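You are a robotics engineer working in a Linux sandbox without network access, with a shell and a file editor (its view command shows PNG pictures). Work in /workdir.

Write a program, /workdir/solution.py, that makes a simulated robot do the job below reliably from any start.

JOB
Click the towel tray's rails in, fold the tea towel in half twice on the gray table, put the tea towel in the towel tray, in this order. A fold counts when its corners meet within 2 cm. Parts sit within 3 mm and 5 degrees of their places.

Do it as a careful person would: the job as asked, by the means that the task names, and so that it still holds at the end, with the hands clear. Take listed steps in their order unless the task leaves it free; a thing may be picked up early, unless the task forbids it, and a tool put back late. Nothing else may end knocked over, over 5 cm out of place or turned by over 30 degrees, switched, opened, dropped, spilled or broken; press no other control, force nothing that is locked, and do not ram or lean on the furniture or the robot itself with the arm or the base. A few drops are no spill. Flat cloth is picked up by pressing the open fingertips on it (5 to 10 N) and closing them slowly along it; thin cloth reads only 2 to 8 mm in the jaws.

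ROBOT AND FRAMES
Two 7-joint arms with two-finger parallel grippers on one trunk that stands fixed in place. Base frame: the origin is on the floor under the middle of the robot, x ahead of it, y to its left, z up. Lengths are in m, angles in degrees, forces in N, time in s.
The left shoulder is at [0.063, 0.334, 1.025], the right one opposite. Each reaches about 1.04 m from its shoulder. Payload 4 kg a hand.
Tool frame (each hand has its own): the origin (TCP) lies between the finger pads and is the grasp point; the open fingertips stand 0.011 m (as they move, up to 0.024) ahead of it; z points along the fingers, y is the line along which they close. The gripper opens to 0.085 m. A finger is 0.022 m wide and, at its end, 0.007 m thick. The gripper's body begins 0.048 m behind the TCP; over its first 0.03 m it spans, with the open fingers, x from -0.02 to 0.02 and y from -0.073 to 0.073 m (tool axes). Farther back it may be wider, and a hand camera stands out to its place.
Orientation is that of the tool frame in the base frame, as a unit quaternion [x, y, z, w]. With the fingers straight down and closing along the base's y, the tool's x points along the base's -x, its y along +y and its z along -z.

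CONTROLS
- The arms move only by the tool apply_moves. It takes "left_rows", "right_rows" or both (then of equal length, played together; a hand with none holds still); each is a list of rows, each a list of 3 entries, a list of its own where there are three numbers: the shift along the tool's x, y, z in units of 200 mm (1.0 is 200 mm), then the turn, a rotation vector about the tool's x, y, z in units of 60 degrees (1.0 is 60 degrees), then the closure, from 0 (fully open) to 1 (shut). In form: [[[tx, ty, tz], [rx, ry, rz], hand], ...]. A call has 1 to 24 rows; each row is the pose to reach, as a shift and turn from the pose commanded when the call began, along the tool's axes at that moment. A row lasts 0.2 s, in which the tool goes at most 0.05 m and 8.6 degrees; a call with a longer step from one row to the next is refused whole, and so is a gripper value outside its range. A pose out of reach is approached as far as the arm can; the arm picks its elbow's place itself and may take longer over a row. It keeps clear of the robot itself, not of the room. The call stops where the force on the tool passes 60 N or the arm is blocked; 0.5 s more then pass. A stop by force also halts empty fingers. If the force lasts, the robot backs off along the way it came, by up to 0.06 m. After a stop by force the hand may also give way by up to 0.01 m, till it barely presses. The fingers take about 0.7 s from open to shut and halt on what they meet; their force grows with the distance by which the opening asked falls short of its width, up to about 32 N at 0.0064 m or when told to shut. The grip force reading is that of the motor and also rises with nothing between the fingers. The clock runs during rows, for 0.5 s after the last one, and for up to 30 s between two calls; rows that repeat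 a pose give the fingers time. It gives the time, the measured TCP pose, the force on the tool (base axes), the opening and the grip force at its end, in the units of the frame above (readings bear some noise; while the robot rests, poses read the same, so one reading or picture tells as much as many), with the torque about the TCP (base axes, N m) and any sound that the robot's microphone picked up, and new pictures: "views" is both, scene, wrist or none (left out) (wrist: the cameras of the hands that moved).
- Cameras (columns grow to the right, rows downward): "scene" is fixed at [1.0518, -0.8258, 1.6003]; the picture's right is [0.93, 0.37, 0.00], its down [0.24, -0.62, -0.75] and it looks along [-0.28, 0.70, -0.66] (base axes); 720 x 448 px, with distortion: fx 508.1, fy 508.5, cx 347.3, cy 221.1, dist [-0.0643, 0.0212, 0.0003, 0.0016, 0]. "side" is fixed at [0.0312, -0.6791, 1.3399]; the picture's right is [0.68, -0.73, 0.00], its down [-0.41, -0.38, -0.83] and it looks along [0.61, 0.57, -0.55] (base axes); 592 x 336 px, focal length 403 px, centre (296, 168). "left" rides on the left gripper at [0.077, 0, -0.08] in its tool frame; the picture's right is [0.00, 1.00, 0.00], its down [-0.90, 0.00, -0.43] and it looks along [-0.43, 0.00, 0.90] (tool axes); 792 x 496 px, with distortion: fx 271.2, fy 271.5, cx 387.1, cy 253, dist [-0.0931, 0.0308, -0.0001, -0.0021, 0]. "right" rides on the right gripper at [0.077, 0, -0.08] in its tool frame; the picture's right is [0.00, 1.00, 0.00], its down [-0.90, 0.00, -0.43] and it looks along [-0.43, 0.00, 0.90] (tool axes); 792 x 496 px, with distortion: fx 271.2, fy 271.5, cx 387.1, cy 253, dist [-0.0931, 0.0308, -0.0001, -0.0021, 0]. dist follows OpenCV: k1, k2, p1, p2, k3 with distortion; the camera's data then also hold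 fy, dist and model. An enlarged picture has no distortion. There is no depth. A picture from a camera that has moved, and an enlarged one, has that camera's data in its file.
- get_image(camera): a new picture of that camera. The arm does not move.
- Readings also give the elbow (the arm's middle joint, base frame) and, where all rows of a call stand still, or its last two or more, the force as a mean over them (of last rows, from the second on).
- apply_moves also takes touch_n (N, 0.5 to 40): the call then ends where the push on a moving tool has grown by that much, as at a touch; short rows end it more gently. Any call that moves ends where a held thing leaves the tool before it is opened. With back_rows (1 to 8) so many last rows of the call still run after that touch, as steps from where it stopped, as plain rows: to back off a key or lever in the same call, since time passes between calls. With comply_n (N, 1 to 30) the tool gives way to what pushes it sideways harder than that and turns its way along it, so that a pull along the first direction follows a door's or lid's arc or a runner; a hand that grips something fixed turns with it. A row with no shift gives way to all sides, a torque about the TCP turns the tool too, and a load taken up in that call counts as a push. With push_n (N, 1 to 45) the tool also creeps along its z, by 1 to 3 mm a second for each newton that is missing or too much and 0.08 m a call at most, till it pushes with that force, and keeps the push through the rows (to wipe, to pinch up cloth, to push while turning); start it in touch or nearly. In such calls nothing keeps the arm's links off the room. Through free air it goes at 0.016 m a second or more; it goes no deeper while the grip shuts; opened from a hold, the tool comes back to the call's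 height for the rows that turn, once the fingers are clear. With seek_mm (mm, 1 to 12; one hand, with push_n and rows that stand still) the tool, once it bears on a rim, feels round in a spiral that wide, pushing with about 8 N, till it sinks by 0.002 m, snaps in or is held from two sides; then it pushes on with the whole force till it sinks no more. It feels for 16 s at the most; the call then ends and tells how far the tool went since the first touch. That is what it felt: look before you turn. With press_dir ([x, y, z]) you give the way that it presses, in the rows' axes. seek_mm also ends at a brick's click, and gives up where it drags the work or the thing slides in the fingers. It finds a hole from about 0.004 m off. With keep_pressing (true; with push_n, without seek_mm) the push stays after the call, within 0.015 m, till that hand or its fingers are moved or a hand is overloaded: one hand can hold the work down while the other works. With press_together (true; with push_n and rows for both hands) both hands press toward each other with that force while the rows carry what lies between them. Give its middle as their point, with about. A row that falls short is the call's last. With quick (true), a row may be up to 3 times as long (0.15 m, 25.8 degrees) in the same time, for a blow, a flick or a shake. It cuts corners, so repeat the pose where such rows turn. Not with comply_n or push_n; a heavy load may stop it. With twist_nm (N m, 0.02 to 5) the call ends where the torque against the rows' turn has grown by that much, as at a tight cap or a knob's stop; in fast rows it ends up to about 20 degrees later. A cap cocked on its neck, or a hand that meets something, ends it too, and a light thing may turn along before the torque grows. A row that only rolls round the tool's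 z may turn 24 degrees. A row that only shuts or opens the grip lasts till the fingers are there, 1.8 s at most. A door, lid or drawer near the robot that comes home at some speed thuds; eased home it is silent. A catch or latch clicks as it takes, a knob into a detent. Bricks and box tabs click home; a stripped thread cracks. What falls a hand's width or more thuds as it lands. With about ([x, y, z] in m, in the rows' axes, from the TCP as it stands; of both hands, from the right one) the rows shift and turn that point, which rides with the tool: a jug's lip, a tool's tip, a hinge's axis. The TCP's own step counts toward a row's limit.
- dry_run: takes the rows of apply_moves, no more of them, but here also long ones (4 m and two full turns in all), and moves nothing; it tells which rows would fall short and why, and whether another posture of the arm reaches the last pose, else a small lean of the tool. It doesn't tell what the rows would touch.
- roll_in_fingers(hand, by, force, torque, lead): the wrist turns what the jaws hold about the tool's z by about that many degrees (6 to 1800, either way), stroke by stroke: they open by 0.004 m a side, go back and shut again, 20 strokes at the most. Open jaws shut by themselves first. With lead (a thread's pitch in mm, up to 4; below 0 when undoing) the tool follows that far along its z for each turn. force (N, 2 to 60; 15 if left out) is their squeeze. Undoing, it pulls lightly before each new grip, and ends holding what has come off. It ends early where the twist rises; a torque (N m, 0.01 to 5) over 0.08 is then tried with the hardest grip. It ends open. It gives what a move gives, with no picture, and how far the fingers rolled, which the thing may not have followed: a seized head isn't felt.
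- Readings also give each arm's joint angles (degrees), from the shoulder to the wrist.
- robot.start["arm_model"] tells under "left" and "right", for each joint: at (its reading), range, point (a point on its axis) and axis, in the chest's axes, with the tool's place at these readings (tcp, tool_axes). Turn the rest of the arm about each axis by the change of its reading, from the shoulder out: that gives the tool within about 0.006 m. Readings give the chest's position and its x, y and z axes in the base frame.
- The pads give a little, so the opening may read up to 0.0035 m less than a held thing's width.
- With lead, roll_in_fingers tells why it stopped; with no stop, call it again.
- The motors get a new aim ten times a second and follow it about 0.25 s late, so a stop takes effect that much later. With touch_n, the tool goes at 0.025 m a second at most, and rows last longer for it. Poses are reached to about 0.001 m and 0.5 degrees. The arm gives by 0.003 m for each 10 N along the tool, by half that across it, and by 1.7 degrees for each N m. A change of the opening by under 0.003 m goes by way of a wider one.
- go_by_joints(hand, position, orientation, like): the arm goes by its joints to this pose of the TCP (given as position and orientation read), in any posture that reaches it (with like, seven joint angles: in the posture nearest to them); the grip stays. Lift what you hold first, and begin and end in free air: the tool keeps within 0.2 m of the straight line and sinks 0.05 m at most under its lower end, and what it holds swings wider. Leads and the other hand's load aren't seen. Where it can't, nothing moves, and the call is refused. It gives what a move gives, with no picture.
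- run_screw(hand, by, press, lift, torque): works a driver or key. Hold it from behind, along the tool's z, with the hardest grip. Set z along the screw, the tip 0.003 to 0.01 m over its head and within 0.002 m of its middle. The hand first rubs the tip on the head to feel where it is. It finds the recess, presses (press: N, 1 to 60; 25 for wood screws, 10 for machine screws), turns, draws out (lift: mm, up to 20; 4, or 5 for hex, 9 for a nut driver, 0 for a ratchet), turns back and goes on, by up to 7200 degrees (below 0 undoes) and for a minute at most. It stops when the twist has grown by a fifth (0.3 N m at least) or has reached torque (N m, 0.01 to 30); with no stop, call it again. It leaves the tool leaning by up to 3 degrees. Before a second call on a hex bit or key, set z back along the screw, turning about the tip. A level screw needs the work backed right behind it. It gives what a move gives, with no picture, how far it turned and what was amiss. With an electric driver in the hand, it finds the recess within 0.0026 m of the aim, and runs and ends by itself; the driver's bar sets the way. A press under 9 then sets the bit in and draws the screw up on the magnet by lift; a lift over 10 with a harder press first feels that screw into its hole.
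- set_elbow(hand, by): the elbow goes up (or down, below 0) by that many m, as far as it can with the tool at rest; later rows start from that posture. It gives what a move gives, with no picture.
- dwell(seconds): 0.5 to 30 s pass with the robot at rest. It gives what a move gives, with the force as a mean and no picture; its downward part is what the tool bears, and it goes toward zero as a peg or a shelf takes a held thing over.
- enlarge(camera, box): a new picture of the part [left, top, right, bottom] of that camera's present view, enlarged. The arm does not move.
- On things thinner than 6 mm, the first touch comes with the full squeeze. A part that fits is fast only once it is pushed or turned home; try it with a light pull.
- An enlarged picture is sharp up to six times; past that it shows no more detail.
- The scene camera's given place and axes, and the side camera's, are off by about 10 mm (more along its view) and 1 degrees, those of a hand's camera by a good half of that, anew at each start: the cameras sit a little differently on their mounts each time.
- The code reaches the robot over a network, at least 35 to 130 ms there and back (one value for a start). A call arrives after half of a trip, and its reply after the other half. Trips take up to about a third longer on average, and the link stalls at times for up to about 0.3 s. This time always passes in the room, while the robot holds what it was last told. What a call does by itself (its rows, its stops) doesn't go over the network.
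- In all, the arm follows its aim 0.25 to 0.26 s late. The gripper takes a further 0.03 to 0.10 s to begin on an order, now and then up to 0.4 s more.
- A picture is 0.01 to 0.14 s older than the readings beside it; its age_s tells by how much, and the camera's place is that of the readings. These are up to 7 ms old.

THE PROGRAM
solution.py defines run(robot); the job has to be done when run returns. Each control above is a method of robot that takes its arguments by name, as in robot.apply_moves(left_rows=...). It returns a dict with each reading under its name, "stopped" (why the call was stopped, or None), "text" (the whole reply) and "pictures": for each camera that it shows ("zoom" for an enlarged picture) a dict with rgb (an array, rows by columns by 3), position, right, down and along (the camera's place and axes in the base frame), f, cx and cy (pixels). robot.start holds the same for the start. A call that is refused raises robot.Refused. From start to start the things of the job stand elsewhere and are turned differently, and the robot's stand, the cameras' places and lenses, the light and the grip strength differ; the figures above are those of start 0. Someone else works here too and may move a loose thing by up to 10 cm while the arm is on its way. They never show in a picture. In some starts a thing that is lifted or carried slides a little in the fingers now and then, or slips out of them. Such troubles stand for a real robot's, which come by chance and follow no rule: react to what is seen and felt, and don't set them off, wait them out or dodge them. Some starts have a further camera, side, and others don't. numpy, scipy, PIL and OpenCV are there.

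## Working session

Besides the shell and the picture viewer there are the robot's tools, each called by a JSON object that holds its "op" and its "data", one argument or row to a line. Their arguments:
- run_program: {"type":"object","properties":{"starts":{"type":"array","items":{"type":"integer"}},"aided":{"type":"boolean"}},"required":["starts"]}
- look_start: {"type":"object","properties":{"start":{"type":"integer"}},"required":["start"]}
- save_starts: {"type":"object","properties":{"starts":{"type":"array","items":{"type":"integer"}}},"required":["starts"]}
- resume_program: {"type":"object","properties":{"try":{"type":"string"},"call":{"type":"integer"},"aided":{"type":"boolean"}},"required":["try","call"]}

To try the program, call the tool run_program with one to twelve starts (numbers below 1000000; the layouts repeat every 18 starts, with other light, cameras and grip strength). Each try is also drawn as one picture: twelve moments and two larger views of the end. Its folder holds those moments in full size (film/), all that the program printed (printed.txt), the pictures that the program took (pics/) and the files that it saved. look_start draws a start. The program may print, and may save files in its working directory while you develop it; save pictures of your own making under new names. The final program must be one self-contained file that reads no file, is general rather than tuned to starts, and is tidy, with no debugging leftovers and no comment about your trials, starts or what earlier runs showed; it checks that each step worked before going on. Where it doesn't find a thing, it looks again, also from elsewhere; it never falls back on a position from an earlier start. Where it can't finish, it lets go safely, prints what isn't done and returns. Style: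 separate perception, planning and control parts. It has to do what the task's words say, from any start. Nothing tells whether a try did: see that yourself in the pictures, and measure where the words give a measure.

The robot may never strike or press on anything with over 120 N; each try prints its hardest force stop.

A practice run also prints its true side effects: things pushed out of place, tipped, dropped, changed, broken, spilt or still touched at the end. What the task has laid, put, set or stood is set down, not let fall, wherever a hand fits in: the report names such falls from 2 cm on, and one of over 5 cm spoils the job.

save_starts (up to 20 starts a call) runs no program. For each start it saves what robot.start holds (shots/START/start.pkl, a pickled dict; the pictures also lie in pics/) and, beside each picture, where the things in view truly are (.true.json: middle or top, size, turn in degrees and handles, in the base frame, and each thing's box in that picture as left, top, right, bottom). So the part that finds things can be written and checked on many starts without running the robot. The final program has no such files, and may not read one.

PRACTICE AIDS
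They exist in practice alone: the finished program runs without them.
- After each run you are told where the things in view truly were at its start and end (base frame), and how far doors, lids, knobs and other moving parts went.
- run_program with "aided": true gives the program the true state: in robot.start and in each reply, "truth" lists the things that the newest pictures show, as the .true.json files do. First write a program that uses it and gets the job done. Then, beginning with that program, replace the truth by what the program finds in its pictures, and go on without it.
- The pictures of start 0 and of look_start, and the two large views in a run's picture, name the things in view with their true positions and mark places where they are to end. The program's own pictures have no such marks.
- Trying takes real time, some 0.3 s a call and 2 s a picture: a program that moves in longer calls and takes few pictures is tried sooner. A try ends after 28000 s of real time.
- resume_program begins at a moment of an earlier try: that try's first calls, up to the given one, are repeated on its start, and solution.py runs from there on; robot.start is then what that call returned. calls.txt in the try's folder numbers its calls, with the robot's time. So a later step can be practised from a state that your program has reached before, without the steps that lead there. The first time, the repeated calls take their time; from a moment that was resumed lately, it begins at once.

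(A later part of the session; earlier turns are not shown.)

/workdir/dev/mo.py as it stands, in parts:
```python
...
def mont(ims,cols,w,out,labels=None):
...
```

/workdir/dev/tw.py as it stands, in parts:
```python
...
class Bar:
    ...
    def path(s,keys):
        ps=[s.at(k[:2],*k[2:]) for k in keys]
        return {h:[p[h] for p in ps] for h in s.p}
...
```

{"op": "run_program", "data": {
  "starts": [2000,2001,2002,2003,2004,2005,2006,2007,2008,2009,2010,2015]
}}

```text
start 2000: the program ran to its end; ended at 1749 s after 901 calls; force stops 0; side effects: none; picture: runs/115_start2000/film.png
truly, at the start (base frame, m): long rail middle [0.68, 0.41, 0.757], turned -96.0 degrees; long rail middle [0.699, 0.221, 0.757], turned -91.0 degrees; short rail middle [0.692, 0.325, 0.757], turned -10.0 degrees; short rail middle [0.707, -0.215, 0.757], turned -22.0 degrees; tea towel middle [0.777, 0.004, 0.758], its own corners [[0.686, 0.104, 0.741], [0.706, -0.051, 0.741], [0.901, -0.075, 0.742], [0.873, 0.133, 0.742]], 23% lying open; gray table top [0.845, -0.075, 0.74], turned -90.0 degrees; towel tray top [0.71, -0.45, 0.749], turned -90.0 degrees; towel tray middle [0.71, -0.45, 0.747], turned -90.0 degrees; door lever middle [0.339, 0.522, 1.021], turned to -0.0 degrees (shut 0.0, open 40.0)
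truly, at the end (base frame, m): long rail middle [0.708, -0.325, 0.766], turned 90.0 degrees; long rail middle [0.71, -0.575, 0.766], turned 90.0 degrees; short rail middle [0.859, -0.449, 0.766], turned -90.0 degrees; short rail middle [0.559, -0.451, 0.766], turned -90.0 degrees; tea towel middle [0.71, -0.444, 0.752], its own corners [[0.597, -0.371, 0.759], [0.594, -0.37, 0.752], [0.594, -0.367, 0.75], [0.597, -0.371, 0.761]], 25% lying open; gray table top [0.845, -0.075, 0.74], turned -90.0 degrees; towel tray top [0.709, -0.45, 0.749], turned -90.0 degrees; door lever middle [0.339, 0.522, 1.021], turned to -0.0 degrees (shut 0.0, open 40.0); towel tray middle [0.709, -0.45, 0.747], turned -90.0 degrees
truly, parts that move: door lever turns from 0 (shut) to 40 (open) degrees: -0 at the start, -0 to -0 on the way, -0 at the end
Rails: stopped in row 7 (right hand): the held thing left the tool; the commanded pose is now the measured one; looking again.
Rails: stopped in row 12 (right hand): the held thing left the tool; the commanded pose is now the measured one; looking again.
Rails: stopped in row 7 (right hand): the held thing left the tool; the commanded pose is now the measured one; looking again.
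Rails: a rail is not where it was seen; looking again.
Rails: a rail went in without a click, and is being turned over; looking again.
Rails: a rail went in without a click, and is being turned over; looking again.
Rails: a rail went in without a click, and is being turned over; looking again.
Rails: stopped in row 9 (left hand): the held thing left the tool; the commanded pose is now the measured one; looking again.
Rails: stopped in row 15 (left hand): the held thing left the tool; the commanded pose is now the measured one; looking again.
Done: the rails are clicked in and the towel lies in the tray, folded twice.

start 2001: the program ran to its end; ended at 841 s after 380 calls; force stops 0; side effects: none; picture: runs/115_start2001/film.png
truly, at the start (base frame, m): long rail middle [0.654, 0.45, 0.757], turned -92.0 degrees; long rail middle [0.679, 0.349, 0.757], turned -76.0 degrees; short rail middle [0.649, 0.167, 0.757], turned -29.0 degrees; short rail middle [0.662, -0.143, 0.757], turned 168.0 degrees; tea towel middle [0.777, 0.004, 0.758], its own corners [[0.686, 0.104, 0.741], [0.706, -0.051, 0.741], [0.901, -0.075, 0.742], [0.873, 0.133, 0.742]], 23% lying open; gray table top [0.845, -0.075, 0.74], turned -90.0 degrees; towel tray top [0.71, -0.45, 0.749], turned -90.0 degrees; door lever middle [0.339, 0.522, 1.021], turned to -0.0 degrees (shut 0.0, open 40.0); towel tray middle [0.71, -0.45, 0.747], turned -90.0 degrees
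truly, at the end (base frame, m): long rail middle [0.71, -0.324, 0.766], turned -90.0 degrees; long rail middle [0.708, -0.574, 0.766], turned 90.0 degrees; short rail middle [0.859, -0.45, 0.766], turned -90.0 degrees; short rail middle [0.559, -0.448, 0.766], turned 90.0 degrees; tea towel middle [0.71, -0.444, 0.752], its own corners [[0.594, -0.36, 0.753], [0.602, -0.364, 0.752], [0.6, -0.362, 0.75], [0.597, -0.363, 0.755]], 26% lying open; gray table top [0.845, -0.075, 0.74], turned -90.0 degrees; towel tray top [0.709, -0.449, 0.749], turned -90.0 degrees; door lever middle [0.339, 0.522, 1.021], turned to -0.0 degrees (shut 0.0, open 40.0); towel tray middle [0.709, -0.449, 0.747], turned -90.0 degrees
truly, parts that move: door lever turns from 0 (shut) to 40 (open) degrees: -0 at the start, -0 to -0 on the way, -0 at the end
Done: the rails are clicked in and the towel lies in the tray, folded twice.

start 2002: the program ran to its end; ended at 934 s after 433 calls; force stops 0; side effects: none; picture: runs/115_start2002/film.png
truly, at the start (base frame, m): long rail middle [0.662, 0.304, 0.757], turned 90.0 degrees; long rail middle [0.663, 0.438, 0.757], turned -64.0 degrees; short rail middle [0.65, 0.546, 0.757], turned -9.0 degrees; short rail middle [0.636, -0.14, 0.757], turned -147.0 degrees; tea towel middle [0.777, 0.104, 0.758], its own corners [[0.686, 0.204, 0.741], [0.706, 0.05, 0.741], [0.901, 0.025, 0.742], [0.873, 0.234, 0.742]], 23% lying open; gray table top [0.845, 0.025, 0.74], turned -90.0 degrees; towel tray top [0.71, -0.35, 0.749], turned -90.0 degrees; door lever middle [0.339, 0.622, 1.021], turned to -0.0 degrees (shut 0.0, open 40.0)
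truly, at the end (base frame, m): long rail middle [0.709, -0.475, 0.766], turned -90.0 degrees; long rail middle [0.71, -0.225, 0.766], turned 90.0 degrees; short rail middle [0.86, -0.351, 0.766], turned -90.0 degrees; short rail middle [0.56, -0.349, 0.766], turned -90.0 degrees; tea towel middle [0.712, -0.35, 0.752], its own corners [[0.595, -0.274, 0.755], [0.596, -0.276, 0.752], [0.595, -0.272, 0.75], [0.598, -0.276, 0.758]], 25% lying open; gray table top [0.845, 0.025, 0.74], turned -90.0 degrees; towel tray top [0.71, -0.35, 0.749], turned -90.0 degrees; towel tray middle [0.71, -0.35, 0.747], turned -90.0 degrees; door lever middle [0.339, 0.622, 1.021], turned to -0.0 degrees (shut 0.0, open 40.0)
truly, parts that move: door lever turns from 0 (shut) to 40 (open) degrees: -0 at the start, -0 to -0 on the way, -0 at the end
Rails: a rail did not click in; looking again.
Done: the rails are clicked in and the towel lies in the tray, folded twice.

start 2003: the program ran to its end; ended at 1263 s after 637 calls; force stops 0; side effects: none; picture: runs/115_start2003/film.png
truly, at the start (base frame, m): long rail middle [0.74, 0.506, 0.757], turned -89.0 degrees; long rail middle [0.64, 0.454, 0.757], turned -99.0 degrees; short rail middle [0.745, 0.315, 0.757], turned 42.0 degrees; short rail middle [0.728, -0.109, 0.757], turned 145.0 degrees; tea towel middle [0.777, 0.104, 0.758], its own corners [[0.686, 0.204, 0.741], [0.706, 0.049, 0.741], [0.901, 0.025, 0.742], [0.873, 0.233, 0.742]], 23% lying open; gray table top [0.845, 0.025, 0.74], turned -90.0 degrees; towel tray top [0.71, -0.35, 0.749], turned -90.0 degrees; towel tray middle [0.71, -0.35, 0.747], turned -90.0 degrees; door lever middle [0.339, 0.622, 1.021], turned to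 -0.0 degrees (shut 0.0, open 40.0)
truly, at the end (base frame, m): long rail middle [0.709, -0.225, 0.766], turned 90.0 degrees; long rail middle [0.708, -0.475, 0.766], turned -90.0 degrees; short rail middle [0.858, -0.35, 0.766], turned 90.0 degrees; short rail middle [0.558, -0.35, 0.766], turned 90.0 degrees; tea towel middle [0.722, -0.343, 0.752], its own corners [[0.605, -0.271, 0.756], [0.604, -0.27, 0.752], [0.604, -0.268, 0.75], [0.607, -0.272, 0.758]], 26% lying open; gray table top [0.845, 0.025, 0.74], turned -90.0 degrees; towel tray top [0.708, -0.35, 0.749], turned -90.0 degrees; towel tray middle [0.708, -0.35, 0.747], turned -90.0 degrees; door lever middle [0.339, 0.622, 1.021], turned to -0.0 degrees (shut 0.0, open 40.0)
truly, parts that move: door lever turns from 0 (shut) to 40 (open) degrees: -0 at the start, -0 to -0 on the way, -0 at the end
Rails: stopped in row 7 (right hand): the held thing left the tool; the commanded pose is now the measured one; looking again.
Rails: stopped in row 9 (left hand): the held thing left the tool; the commanded pose is now the measured one; looking again.
Rails: stopped in row 7 (right hand): the held thing left the tool; the commanded pose is now the measured one; looking again.
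Rails: stopped in row 11 (right hand): the held thing left the tool; the commanded pose is now the measured one; looking again.
Rails: stopped in row 8 (right hand): the held thing left the tool; the commanded pose is now the measured one; looking again.
Done: the rails are clicked in and the towel lies in the tray, folded twice.

start 2004: the program ran to its end; ended at 812 s after 378 calls; force stops 0; side effects: none; picture: runs/115_start2004/film.png
truly, at the start (base frame, m): long rail middle [0.74, 0.465, 0.757], turned -94.0 degrees; long rail middle [0.693, 0.347, 0.757], turned -94.0 degrees; short rail middle [0.657, 0.51, 0.757], turned -177.0 degrees; short rail middle [0.714, -0.13, 0.757], turned 175.0 degrees; tea towel middle [0.745, 0.076, 0.759], its own corners [[0.638, 0.167, 0.741], [0.664, 0.018, 0.741], [0.866, -0.025, 0.741], [0.804, 0.213, 0.741]], 24% lying open; gray table top [0.845, 0.025, 0.74], turned -90.0 degrees; towel tray top [0.71, -0.35, 0.749], turned -90.0 degrees; door lever middle [0.339, 0.622, 1.021], turned to -0.0 degrees (shut 0.0, open 40.0); towel tray middle [0.71, -0.35, 0.747], turned -90.0 degrees
truly, at the end (base frame, m): long rail middle [0.706, -0.224, 0.766], turned -89.0 degrees; long rail middle [0.709, -0.474, 0.766], turned -89.0 degrees; short rail middle [0.858, -0.347, 0.766], turned -89.0 degrees; short rail middle [0.558, -0.351, 0.766], turned 91.0 degrees; tea towel middle [0.708, -0.347, 0.752], its own corners [[0.587, -0.273, 0.753], [0.593, -0.275, 0.752], [0.592, -0.269, 0.75], [0.592, -0.276, 0.755]], 26% lying open; gray table top [0.845, 0.025, 0.74], turned -90.0 degrees; towel tray top [0.708, -0.349, 0.749], turned -89.0 degrees; towel tray middle [0.708, -0.349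, 0.747], turned -89.0 degrees; door lever middle [0.339, 0.622, 1.021], turned to -0.0 degrees (shut 0.0, open 40.0)
truly, parts that move: door lever turns from 0 (shut) to 40 (open) degrees: -0 at the start, -0 to -0 on the way, -0 at the end
Done: the rails are clicked in and the towel lies in the tray, folded twice.

start 2005: the program ran to its end; ended at 946 s after 424 calls; force stops 0; side effects: none; picture: runs/115_start2005/film.png
truly, at the start (base frame, m): long rail middle [0.692, 0.395, 0.757], turned -78.0 degrees; long rail middle [0.662, 0.258, 0.757], turned -89.0 degrees; short rail middle [0.649, 0.323, 0.757], turned -174.0 degrees; short rail middle [0.761, -0.23, 0.757], turned 175.0 degrees; tea towel middle [0.745, 0.053, 0.76], its own corners [[0.643, 0.146, 0.741], [0.667, -0.015, 0.741], [0.865, -0.028, 0.741], [0.807, 0.194, 0.741]], 25% lying open; gray table top [0.845, -0.075, 0.74], turned -90.0 degrees; towel tray top [0.71, -0.45, 0.749], turned -90.0 degrees; door lever middle [0.339, 0.522, 1.021], turned to -0.0 degrees (shut 0.0, open 40.0)
truly, at the end (base frame, m): long rail middle [0.709, -0.324, 0.766], turned 90.0 degrees; long rail middle [0.71, -0.574, 0.766], turned 90.0 degrees; short rail middle [0.859, -0.449, 0.766], turned -90.0 degrees; short rail middle [0.559, -0.449, 0.766], turned 90.0 degrees; tea towel middle [0.726, -0.446, 0.752], its own corners [[0.606, -0.374, 0.753], [0.61, -0.372, 0.752], [0.61, -0.371, 0.75], [0.609, -0.376, 0.756]], 26% lying open; gray table top [0.845, -0.075, 0.74], turned -90.0 degrees; towel tray top [0.709, -0.449, 0.749], turned -90.0 degrees; door lever middle [0.339, 0.522, 1.021], turned to -0.0 degrees (shut 0.0, open 40.0); towel tray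 middle [0.709, -0.449, 0.747], turned -90.0 degrees
truly, parts that move: door lever turns from 0 (shut) to 40 (open) degrees: -0 at the start, -0 to -0 on the way, -0 at the end
Rails: a rail did not click in; looking again.
Done: the rails are clicked in and the towel lies in the tray, folded twice.

start 2006: the program ran to its end; ended at 855 s after 384 calls; force stops 0; side effects: none; picture: runs/115_start2006/film.png
truly, at the start (base frame, m): long rail middle [0.657, 0.399, 0.757], turned -96.0 degrees; long rail middle [0.73, 0.302, 0.757], turned 77.0 degrees; short rail middle [0.728, 0.208, 0.757], turned -171.0 degrees; short rail middle [0.74, -0.211, 0.757], turned 157.0 degrees; tea towel middle [0.777, 0.004, 0.758], its own corners [[0.686, 0.104, 0.741], [0.706, -0.05, 0.741], [0.901, -0.075, 0.742], [0.873, 0.134, 0.742]], 23% lying open; gray table top [0.845, -0.075, 0.74], turned -90.0 degrees; towel tray top [0.71, -0.45, 0.749], turned -90.0 degrees; door lever middle [0.339, 0.522, 1.021], turned to -0.0 degrees (shut 0.0, open 40.0); towel tray middle [0.71, -0.45, 0.747], turned -90.0 degrees
truly, at the end (base frame, m): long rail middle [0.708, -0.324, 0.766], turned -90.0 degrees; long rail middle [0.71, -0.574, 0.766], turned -90.0 degrees; short rail middle [0.859, -0.448, 0.766], turned -90.0 degrees; short rail middle [0.559, -0.45, 0.766], turned 90.0 degrees; tea towel middle [0.721, -0.446, 0.752], its own corners [[0.603, -0.371, 0.756], [0.606, -0.371, 0.752], [0.605, -0.368, 0.75], [0.605, -0.374, 0.758]], 25% lying open; gray table top [0.845, -0.075, 0.74], turned -90.0 degrees; towel tray top [0.709, -0.449, 0.749], turned -90.0 degrees; door lever middle [0.339, 0.522, 1.021], turned to -0.0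 degrees (shut 0.0, open 40.0); towel tray middle [0.709, -0.449, 0.747], turned -90.0 degrees
truly, parts that move: door lever turns from 0 (shut) to 40 (open) degrees: -0 at the start, -0 to -0 on the way, -0 at the end
Done: the rails are clicked in and the towel lies in the tray, folded twice.

start 2007: the program ran to its end; ended at 941 s after 445 calls; force stops 0; side effects: none; picture: runs/115_start2007/film.png
truly, at the start (base frame, m): long rail middle [0.663, 0.345, 0.757], turned -95.0 degrees; long rail middle [0.735, 0.421, 0.757], turned -104.0 degrees; short rail middle [0.651, 0.189, 0.757], turned -161.0 degrees; short rail middle [0.766, -0.289, 0.757], turned 180.0 degrees; tea towel middle [0.777, 0.004, 0.758], its own corners [[0.686, 0.104, 0.741], [0.706, -0.051, 0.741], [0.901, -0.075, 0.742], [0.873, 0.133, 0.742]], 23% lying open; gray table top [0.845, -0.075, 0.74], turned -90.0 degrees; towel tray top [0.71, -0.45, 0.749], turned -90.0 degrees; door lever middle [0.339, 0.522, 1.021], turned to -0.0 degrees (shut 0.0, open 40.0); towel tray middle [0.71, -0.45, 0.747], turned -90.0 degrees
truly, at the end (base frame, m): long rail middle [0.71, -0.577, 0.766], turned 91.0 degrees; long rail middle [0.706, -0.327, 0.766], turned 91.0 degrees; short rail middle [0.858, -0.45, 0.766], turned 91.0 degrees; short rail middle [0.558, -0.454, 0.766], turned 91.0 degrees; tea towel middle [0.718, -0.448, 0.752], its own corners [[0.604, -0.368, 0.754], [0.604, -0.373, 0.751], [0.604, -0.372, 0.75], [0.604, -0.37, 0.757]], 26% lying open; gray table top [0.845, -0.075, 0.74], turned -90.0 degrees; towel tray top [0.708, -0.452, 0.749], turned -89.0 degrees; door lever middle [0.339, 0.522, 1.021], turned to -0.0 degrees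 (shut 0.0, open 40.0); towel tray middle [0.708, -0.452, 0.747], turned -89.0 degrees
truly, parts that move: door lever turns from 0 (shut) to 40 (open) degrees: -0 at the start, -0 to -0 on the way, -0 at the end
Rails: stopped in row 7 (right hand): the held thing left the tool; the commanded pose is now the measured one; looking again.
Rails: a rail slipped out of the fingers; looking again.
Towel: a pose was out of reach; looking again.
Done: the rails are clicked in and the towel lies in the tray, folded twice.

start 2008: the program ran to its end; ended at 1062 s after 515 calls; force stops 0; side effects: none; picture: runs/115_start2008/film.png
truly, at the start (base frame, m): long rail middle [0.753, 0.423, 0.757], turned -91.0 degrees; long rail middle [0.684, 0.317, 0.757], turned 95.0 degrees; short rail middle [0.761, 0.392, 0.757], turned 0.0 degrees; short rail middle [0.757, -0.173, 0.757], turned -5.0 degrees; tea towel middle [0.777, 0.104, 0.758], its own corners [[0.686, 0.204, 0.741], [0.706, 0.049, 0.741], [0.901, 0.025, 0.742], [0.873, 0.233, 0.742]], 23% lying open; gray table top [0.845, 0.025, 0.74], turned -90.0 degrees; towel tray top [0.71, -0.35, 0.749], turned -90.0 degrees; towel tray middle [0.71, -0.35, 0.747], turned -90.0 degrees
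truly, at the end (base frame, m): long rail middle [0.707, -0.225, 0.766], turned -90.0 degrees; long rail middle [0.708, -0.475, 0.766], turned 90.0 degrees; short rail middle [0.857, -0.349, 0.766], turned -90.0 degrees; short rail middle [0.557, -0.351, 0.766], turned -90.0 degrees; tea towel middle [0.707, -0.346, 0.752], its own corners [[0.588, -0.274, 0.756], [0.589, -0.272, 0.752], [0.589, -0.27, 0.75], [0.592, -0.278, 0.758]], 26% lying open; gray table top [0.845, 0.025, 0.74], turned -90.0 degrees; towel tray top [0.707, -0.35, 0.749], turned -90.0 degrees; towel tray middle [0.707, -0.35, 0.747], turned -90.0 degrees; door lever middle [0.339, 0.622, 1.021], turned to -0.0 degrees (shut 0.0, open 40.0)
truly, parts that move: door lever turns from 0 (shut) to 40 (open) degrees: -0 at the start, -0 to -0 on the way, -0 at the end
Rails: stopped in row 21 (right hand): the held thing left the tool; the commanded pose is now the measured one; looking again.
Rails: stopped in row 8 (left hand): the held thing left the tool; the commanded pose is now the measured one; looking again.
Rails: stopped in row 7 (right hand): the held thing left the tool; the commanded pose is now the measured one; looking again.
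Done: the rails are clicked in and the towel lies in the tray, folded twice.

start 2009: the program ran to its end; ended at 803 s after 364 calls; force stops 0; side effects: none; picture: runs/115_start2009/film.png
truly, at the start (base frame, m): long rail middle [0.689, 0.142, 0.757], turned 93.0 degrees; long rail middle [0.761, 0.393, 0.757], turned 75.0 degrees; short rail middle [0.658, 0.256, 0.757], turned -11.0 degrees; short rail middle [0.734, -0.243, 0.757], turned 158.0 degrees; tea towel middle [0.777, 0.004, 0.758], its own corners [[0.686, 0.104, 0.741], [0.706, -0.051, 0.741], [0.901, -0.075, 0.742], [0.873, 0.133, 0.742]], 23% lying open; gray table top [0.845, -0.075, 0.74], turned -90.0 degrees; towel tray top [0.71, -0.45, 0.749], turned -90.0 degrees; door lever middle [0.339, 0.522, 1.021], turned to -0.0 degrees (shut 0.0, open 40.0); towel tray middle [0.71, -0.45, 0.747], turned -90.0 degrees
truly, at the end (base frame, m): long rail middle [0.71, -0.575, 0.766], turned 90.0 degrees; long rail middle [0.71, -0.325, 0.766], turned -90.0 degrees; short rail middle [0.86, -0.45, 0.766], turned -90.0 degrees; short rail middle [0.56, -0.45, 0.766], turned 90.0 degrees; tea towel middle [0.716, -0.446, 0.752], its own corners [[0.6, -0.367, 0.755], [0.602, -0.367, 0.752], [0.601, -0.365, 0.75], [0.602, -0.37, 0.756]], 26% lying open; gray table top [0.845, -0.075, 0.74], turned -90.0 degrees; towel tray top [0.71, -0.45, 0.749], turned -90.0 degrees; door lever middle [0.339, 0.522, 1.021], turned to -0.0 degrees (shut 0.0, open 40.0); towel tray middle [0.71, -0.45, 0.747], turned -90.0 degrees
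truly, parts that move: door lever turns from 0 (shut) to 40 (open) degrees: -0 at the start, -0 to -0 on the way, -0 at the end
Done: the rails are clicked in and the towel lies in the tray, folded twice.

start 2010: the program ran to its end; ended at 834 s after 383 calls; force stops 0; side effects: none; picture: runs/115_start2010/film.png
truly, at the start (base frame, m): long rail middle [0.662, 0.322, 0.757], turned 80.0 degrees; long rail middle [0.659, 0.385, 0.757], turned -85.0 degrees; short rail middle [0.751, 0.247, 0.757], turned 167.0 degrees; short rail middle [0.661, -0.105, 0.757], turned -119.0 degrees; tea towel middle [0.777, 0.054, 0.758], its own corners [[0.686, 0.154, 0.741], [0.706, -0.001, 0.741], [0.901, -0.025, 0.742], [0.873, 0.183, 0.742]], 23% lying open; gray table top [0.845, -0.025, 0.74], turned -90.0 degrees; towel tray top [0.71, -0.4, 0.749], turned -90.0 degrees; door lever middle [0.339, 0.572, 1.021], turned to -0.0 degrees (shut 0.0, open 40.0); towel tray middle [0.71, -0.4, 0.747], turned -90.0 degrees
truly, at the end (base frame, m): long rail middle [0.71, -0.525, 0.766], turned -90.0 degrees; long rail middle [0.709, -0.275, 0.766], turned 90.0 degrees; short rail middle [0.86, -0.4, 0.766], turned 90.0 degrees; short rail middle [0.56, -0.401, 0.766], turned -90.0 degrees; tea towel middle [0.727, -0.397, 0.752], its own corners [[0.61, -0.321, 0.755], [0.61, -0.322, 0.752], [0.61, -0.322, 0.75], [0.612, -0.324, 0.757]], 26% lying open; gray table top [0.845, -0.025, 0.74], turned -90.0 degrees; towel tray top [0.71, -0.4, 0.749], turned -90.0 degrees; towel tray middle [0.71, -0.4, 0.747], turned -90.0 degrees; door lever middle [0.339, 0.572, 1.021], turned to -0.0 degrees (shut 0.0, open 40.0)
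truly, parts that move: door lever turns from 0 (shut) to 40 (open) degrees: -0 at the start, -0 to -0 on the way, -0 at the end
Done: the rails are clicked in and the towel lies in the tray, folded twice.

start 2015: the program ran to its end; ended at 832 s after 387 calls; force stops 0; side effects: none; picture: runs/115_start2015/film.png
truly, at the start (base frame, m): long rail middle [0.663, 0.469, 0.757], turned 77.0 degrees; long rail middle [0.706, 0.255, 0.757], turned -80.0 degrees; short rail middle [0.625, 0.347, 0.757], turned 12.0 degrees; short rail middle [0.724, -0.122, 0.757], turned -156.0 degrees; tea towel middle [0.777, 0.104, 0.758], its own corners [[0.686, 0.204, 0.741], [0.706, 0.049, 0.741], [0.901, 0.025, 0.742], [0.873, 0.233, 0.742]], 23% lying open; gray table top [0.845, 0.025, 0.74], turned -90.0 degrees; towel tray top [0.71, -0.35, 0.749], turned -90.0 degrees; towel tray middle [0.71, -0.35, 0.747], turned -90.0 degrees; door lever middle [0.339, 0.622, 1.021], turned to -0.0 degrees (shut 0.0, open 40.0)
truly, at the end (base frame, m): long rail middle [0.706, -0.226, 0.766], turned -90.0 degrees; long rail middle [0.708, -0.476, 0.766], turned -90.0 degrees; short rail middle [0.857, -0.35, 0.766], turned -89.0 degrees; short rail middle [0.557, -0.352, 0.766], turned -90.0 degrees; tea towel middle [0.714, -0.346, 0.752], its own corners [[0.596, -0.267, 0.754], [0.6, -0.271, 0.751], [0.6, -0.269, 0.75], [0.598, -0.27, 0.756]], 25% lying open; gray table top [0.845, 0.025, 0.74], turned -90.0 degrees; towel tray top [0.707, -0.351, 0.749], turned -90.0 degrees; towel tray middle [0.707, -0.351, 0.747], turned -90.0 degrees; door lever middle [0.339, 0.622, 1.021], turned to -0.0 degrees (shut 0.0, open 40.0)
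truly, parts that move: door lever turns from 0 (shut) to 40 (open) degrees: -0 at the start, -0 to -0 on the way, -0 at the end
Done: the rails are clicked in and the towel lies in the tray, folded twice.
```

```bash
cd /workdir; cp solution.py /workdir/dev/final_v9.py; ls runs/115_start2007 runs/115_start2007/film; ls runs/115_start2007/pics | tail -4; head -3 runs/115_start2007/calls.txt | cut -c1-250; python3 - <<'EOF'
import sys,glob,cv2
sys.path.insert(0,'/workdir'); import mont as mo
ims=[];names=[]
for r in sorted(glob.glob('runs/115_*')):
    f=sorted(glob.glob(r+'/pics/*.png')+glob.glob(r+'/pics/*.jpg'))[-1]; ims.append(cv2.imread(f)[:,120:670]); names.append(r[9:]+' '+f.split('/')[-1])
mo.mont(ims,4,450,'/workdir/v/m.png',names)
EOF
```

```text
runs/115_start2007:
calls.txt
film
film.png
pics
printed.txt
solution.py

runs/115_start2007/film:
00_0s.png
01_39s.png
02_78s.png
03_102s.png
04_148s.png
05_211s.png
06_298s.png
07_424s.png
08_588s.png
09_694s.png
10_819s.png
11_941s.png
485_left.json
485_left.png
496_right.json
496_right.png
1 8.6 s go_by_joints
2 15.3 s go_by_joints
3 17.1 s apply_moves
0 (448, 720, 3) ['scene', 'right', 'left', 'side']
1 (448, 720, 3) ['scene', 'right', 'left', 'side']
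2 (448, 720, 3) ['scene', 'right', 'left', 'side']
3 (448, 720, 3) ['scene', 'right', 'left', 'side']
4 (448, 720, 3) ['scene', 'right', 'left', 'side']
5 (448, 720, 3) ['scene', 'right', 'left', 'side']
6 (448, 720, 3) ['scene', 'right', 'left', 'side']
7 (448, 720, 3) ['scene', 'right', 'left', 'side']
8 (448, 720, 3) ['scene', 'right', 'left', 'side']
9 (448, 720, 3) ['scene', 'right', 'left', 'side']
10 (448, 720, 3) ['scene', 'right', 'left', 'side']
11 (448, 720, 3) ['scene', 'right', 'left', 'side']
12 (448, 720, 3) ['scene', 'right', 'left', 'side']
13 (448, 720, 3) ['scene', 'right', 'left', 'side']
14 (448, 720, 3) ['scene', 'right', 'left', 'side']
15 (448, 720, 3) ['scene', 'right', 'left', 'side']
16 (448, 720, 3) ['scene', 'right', 'left', 'side']
17 (448, 720, 3) ['scene', 'right', 'left', 'side']Traceback (most recent call last):
  File "<stdin>", line 6, in <module>
AttributeError: module 'mont' has no attribute 'mont'
```

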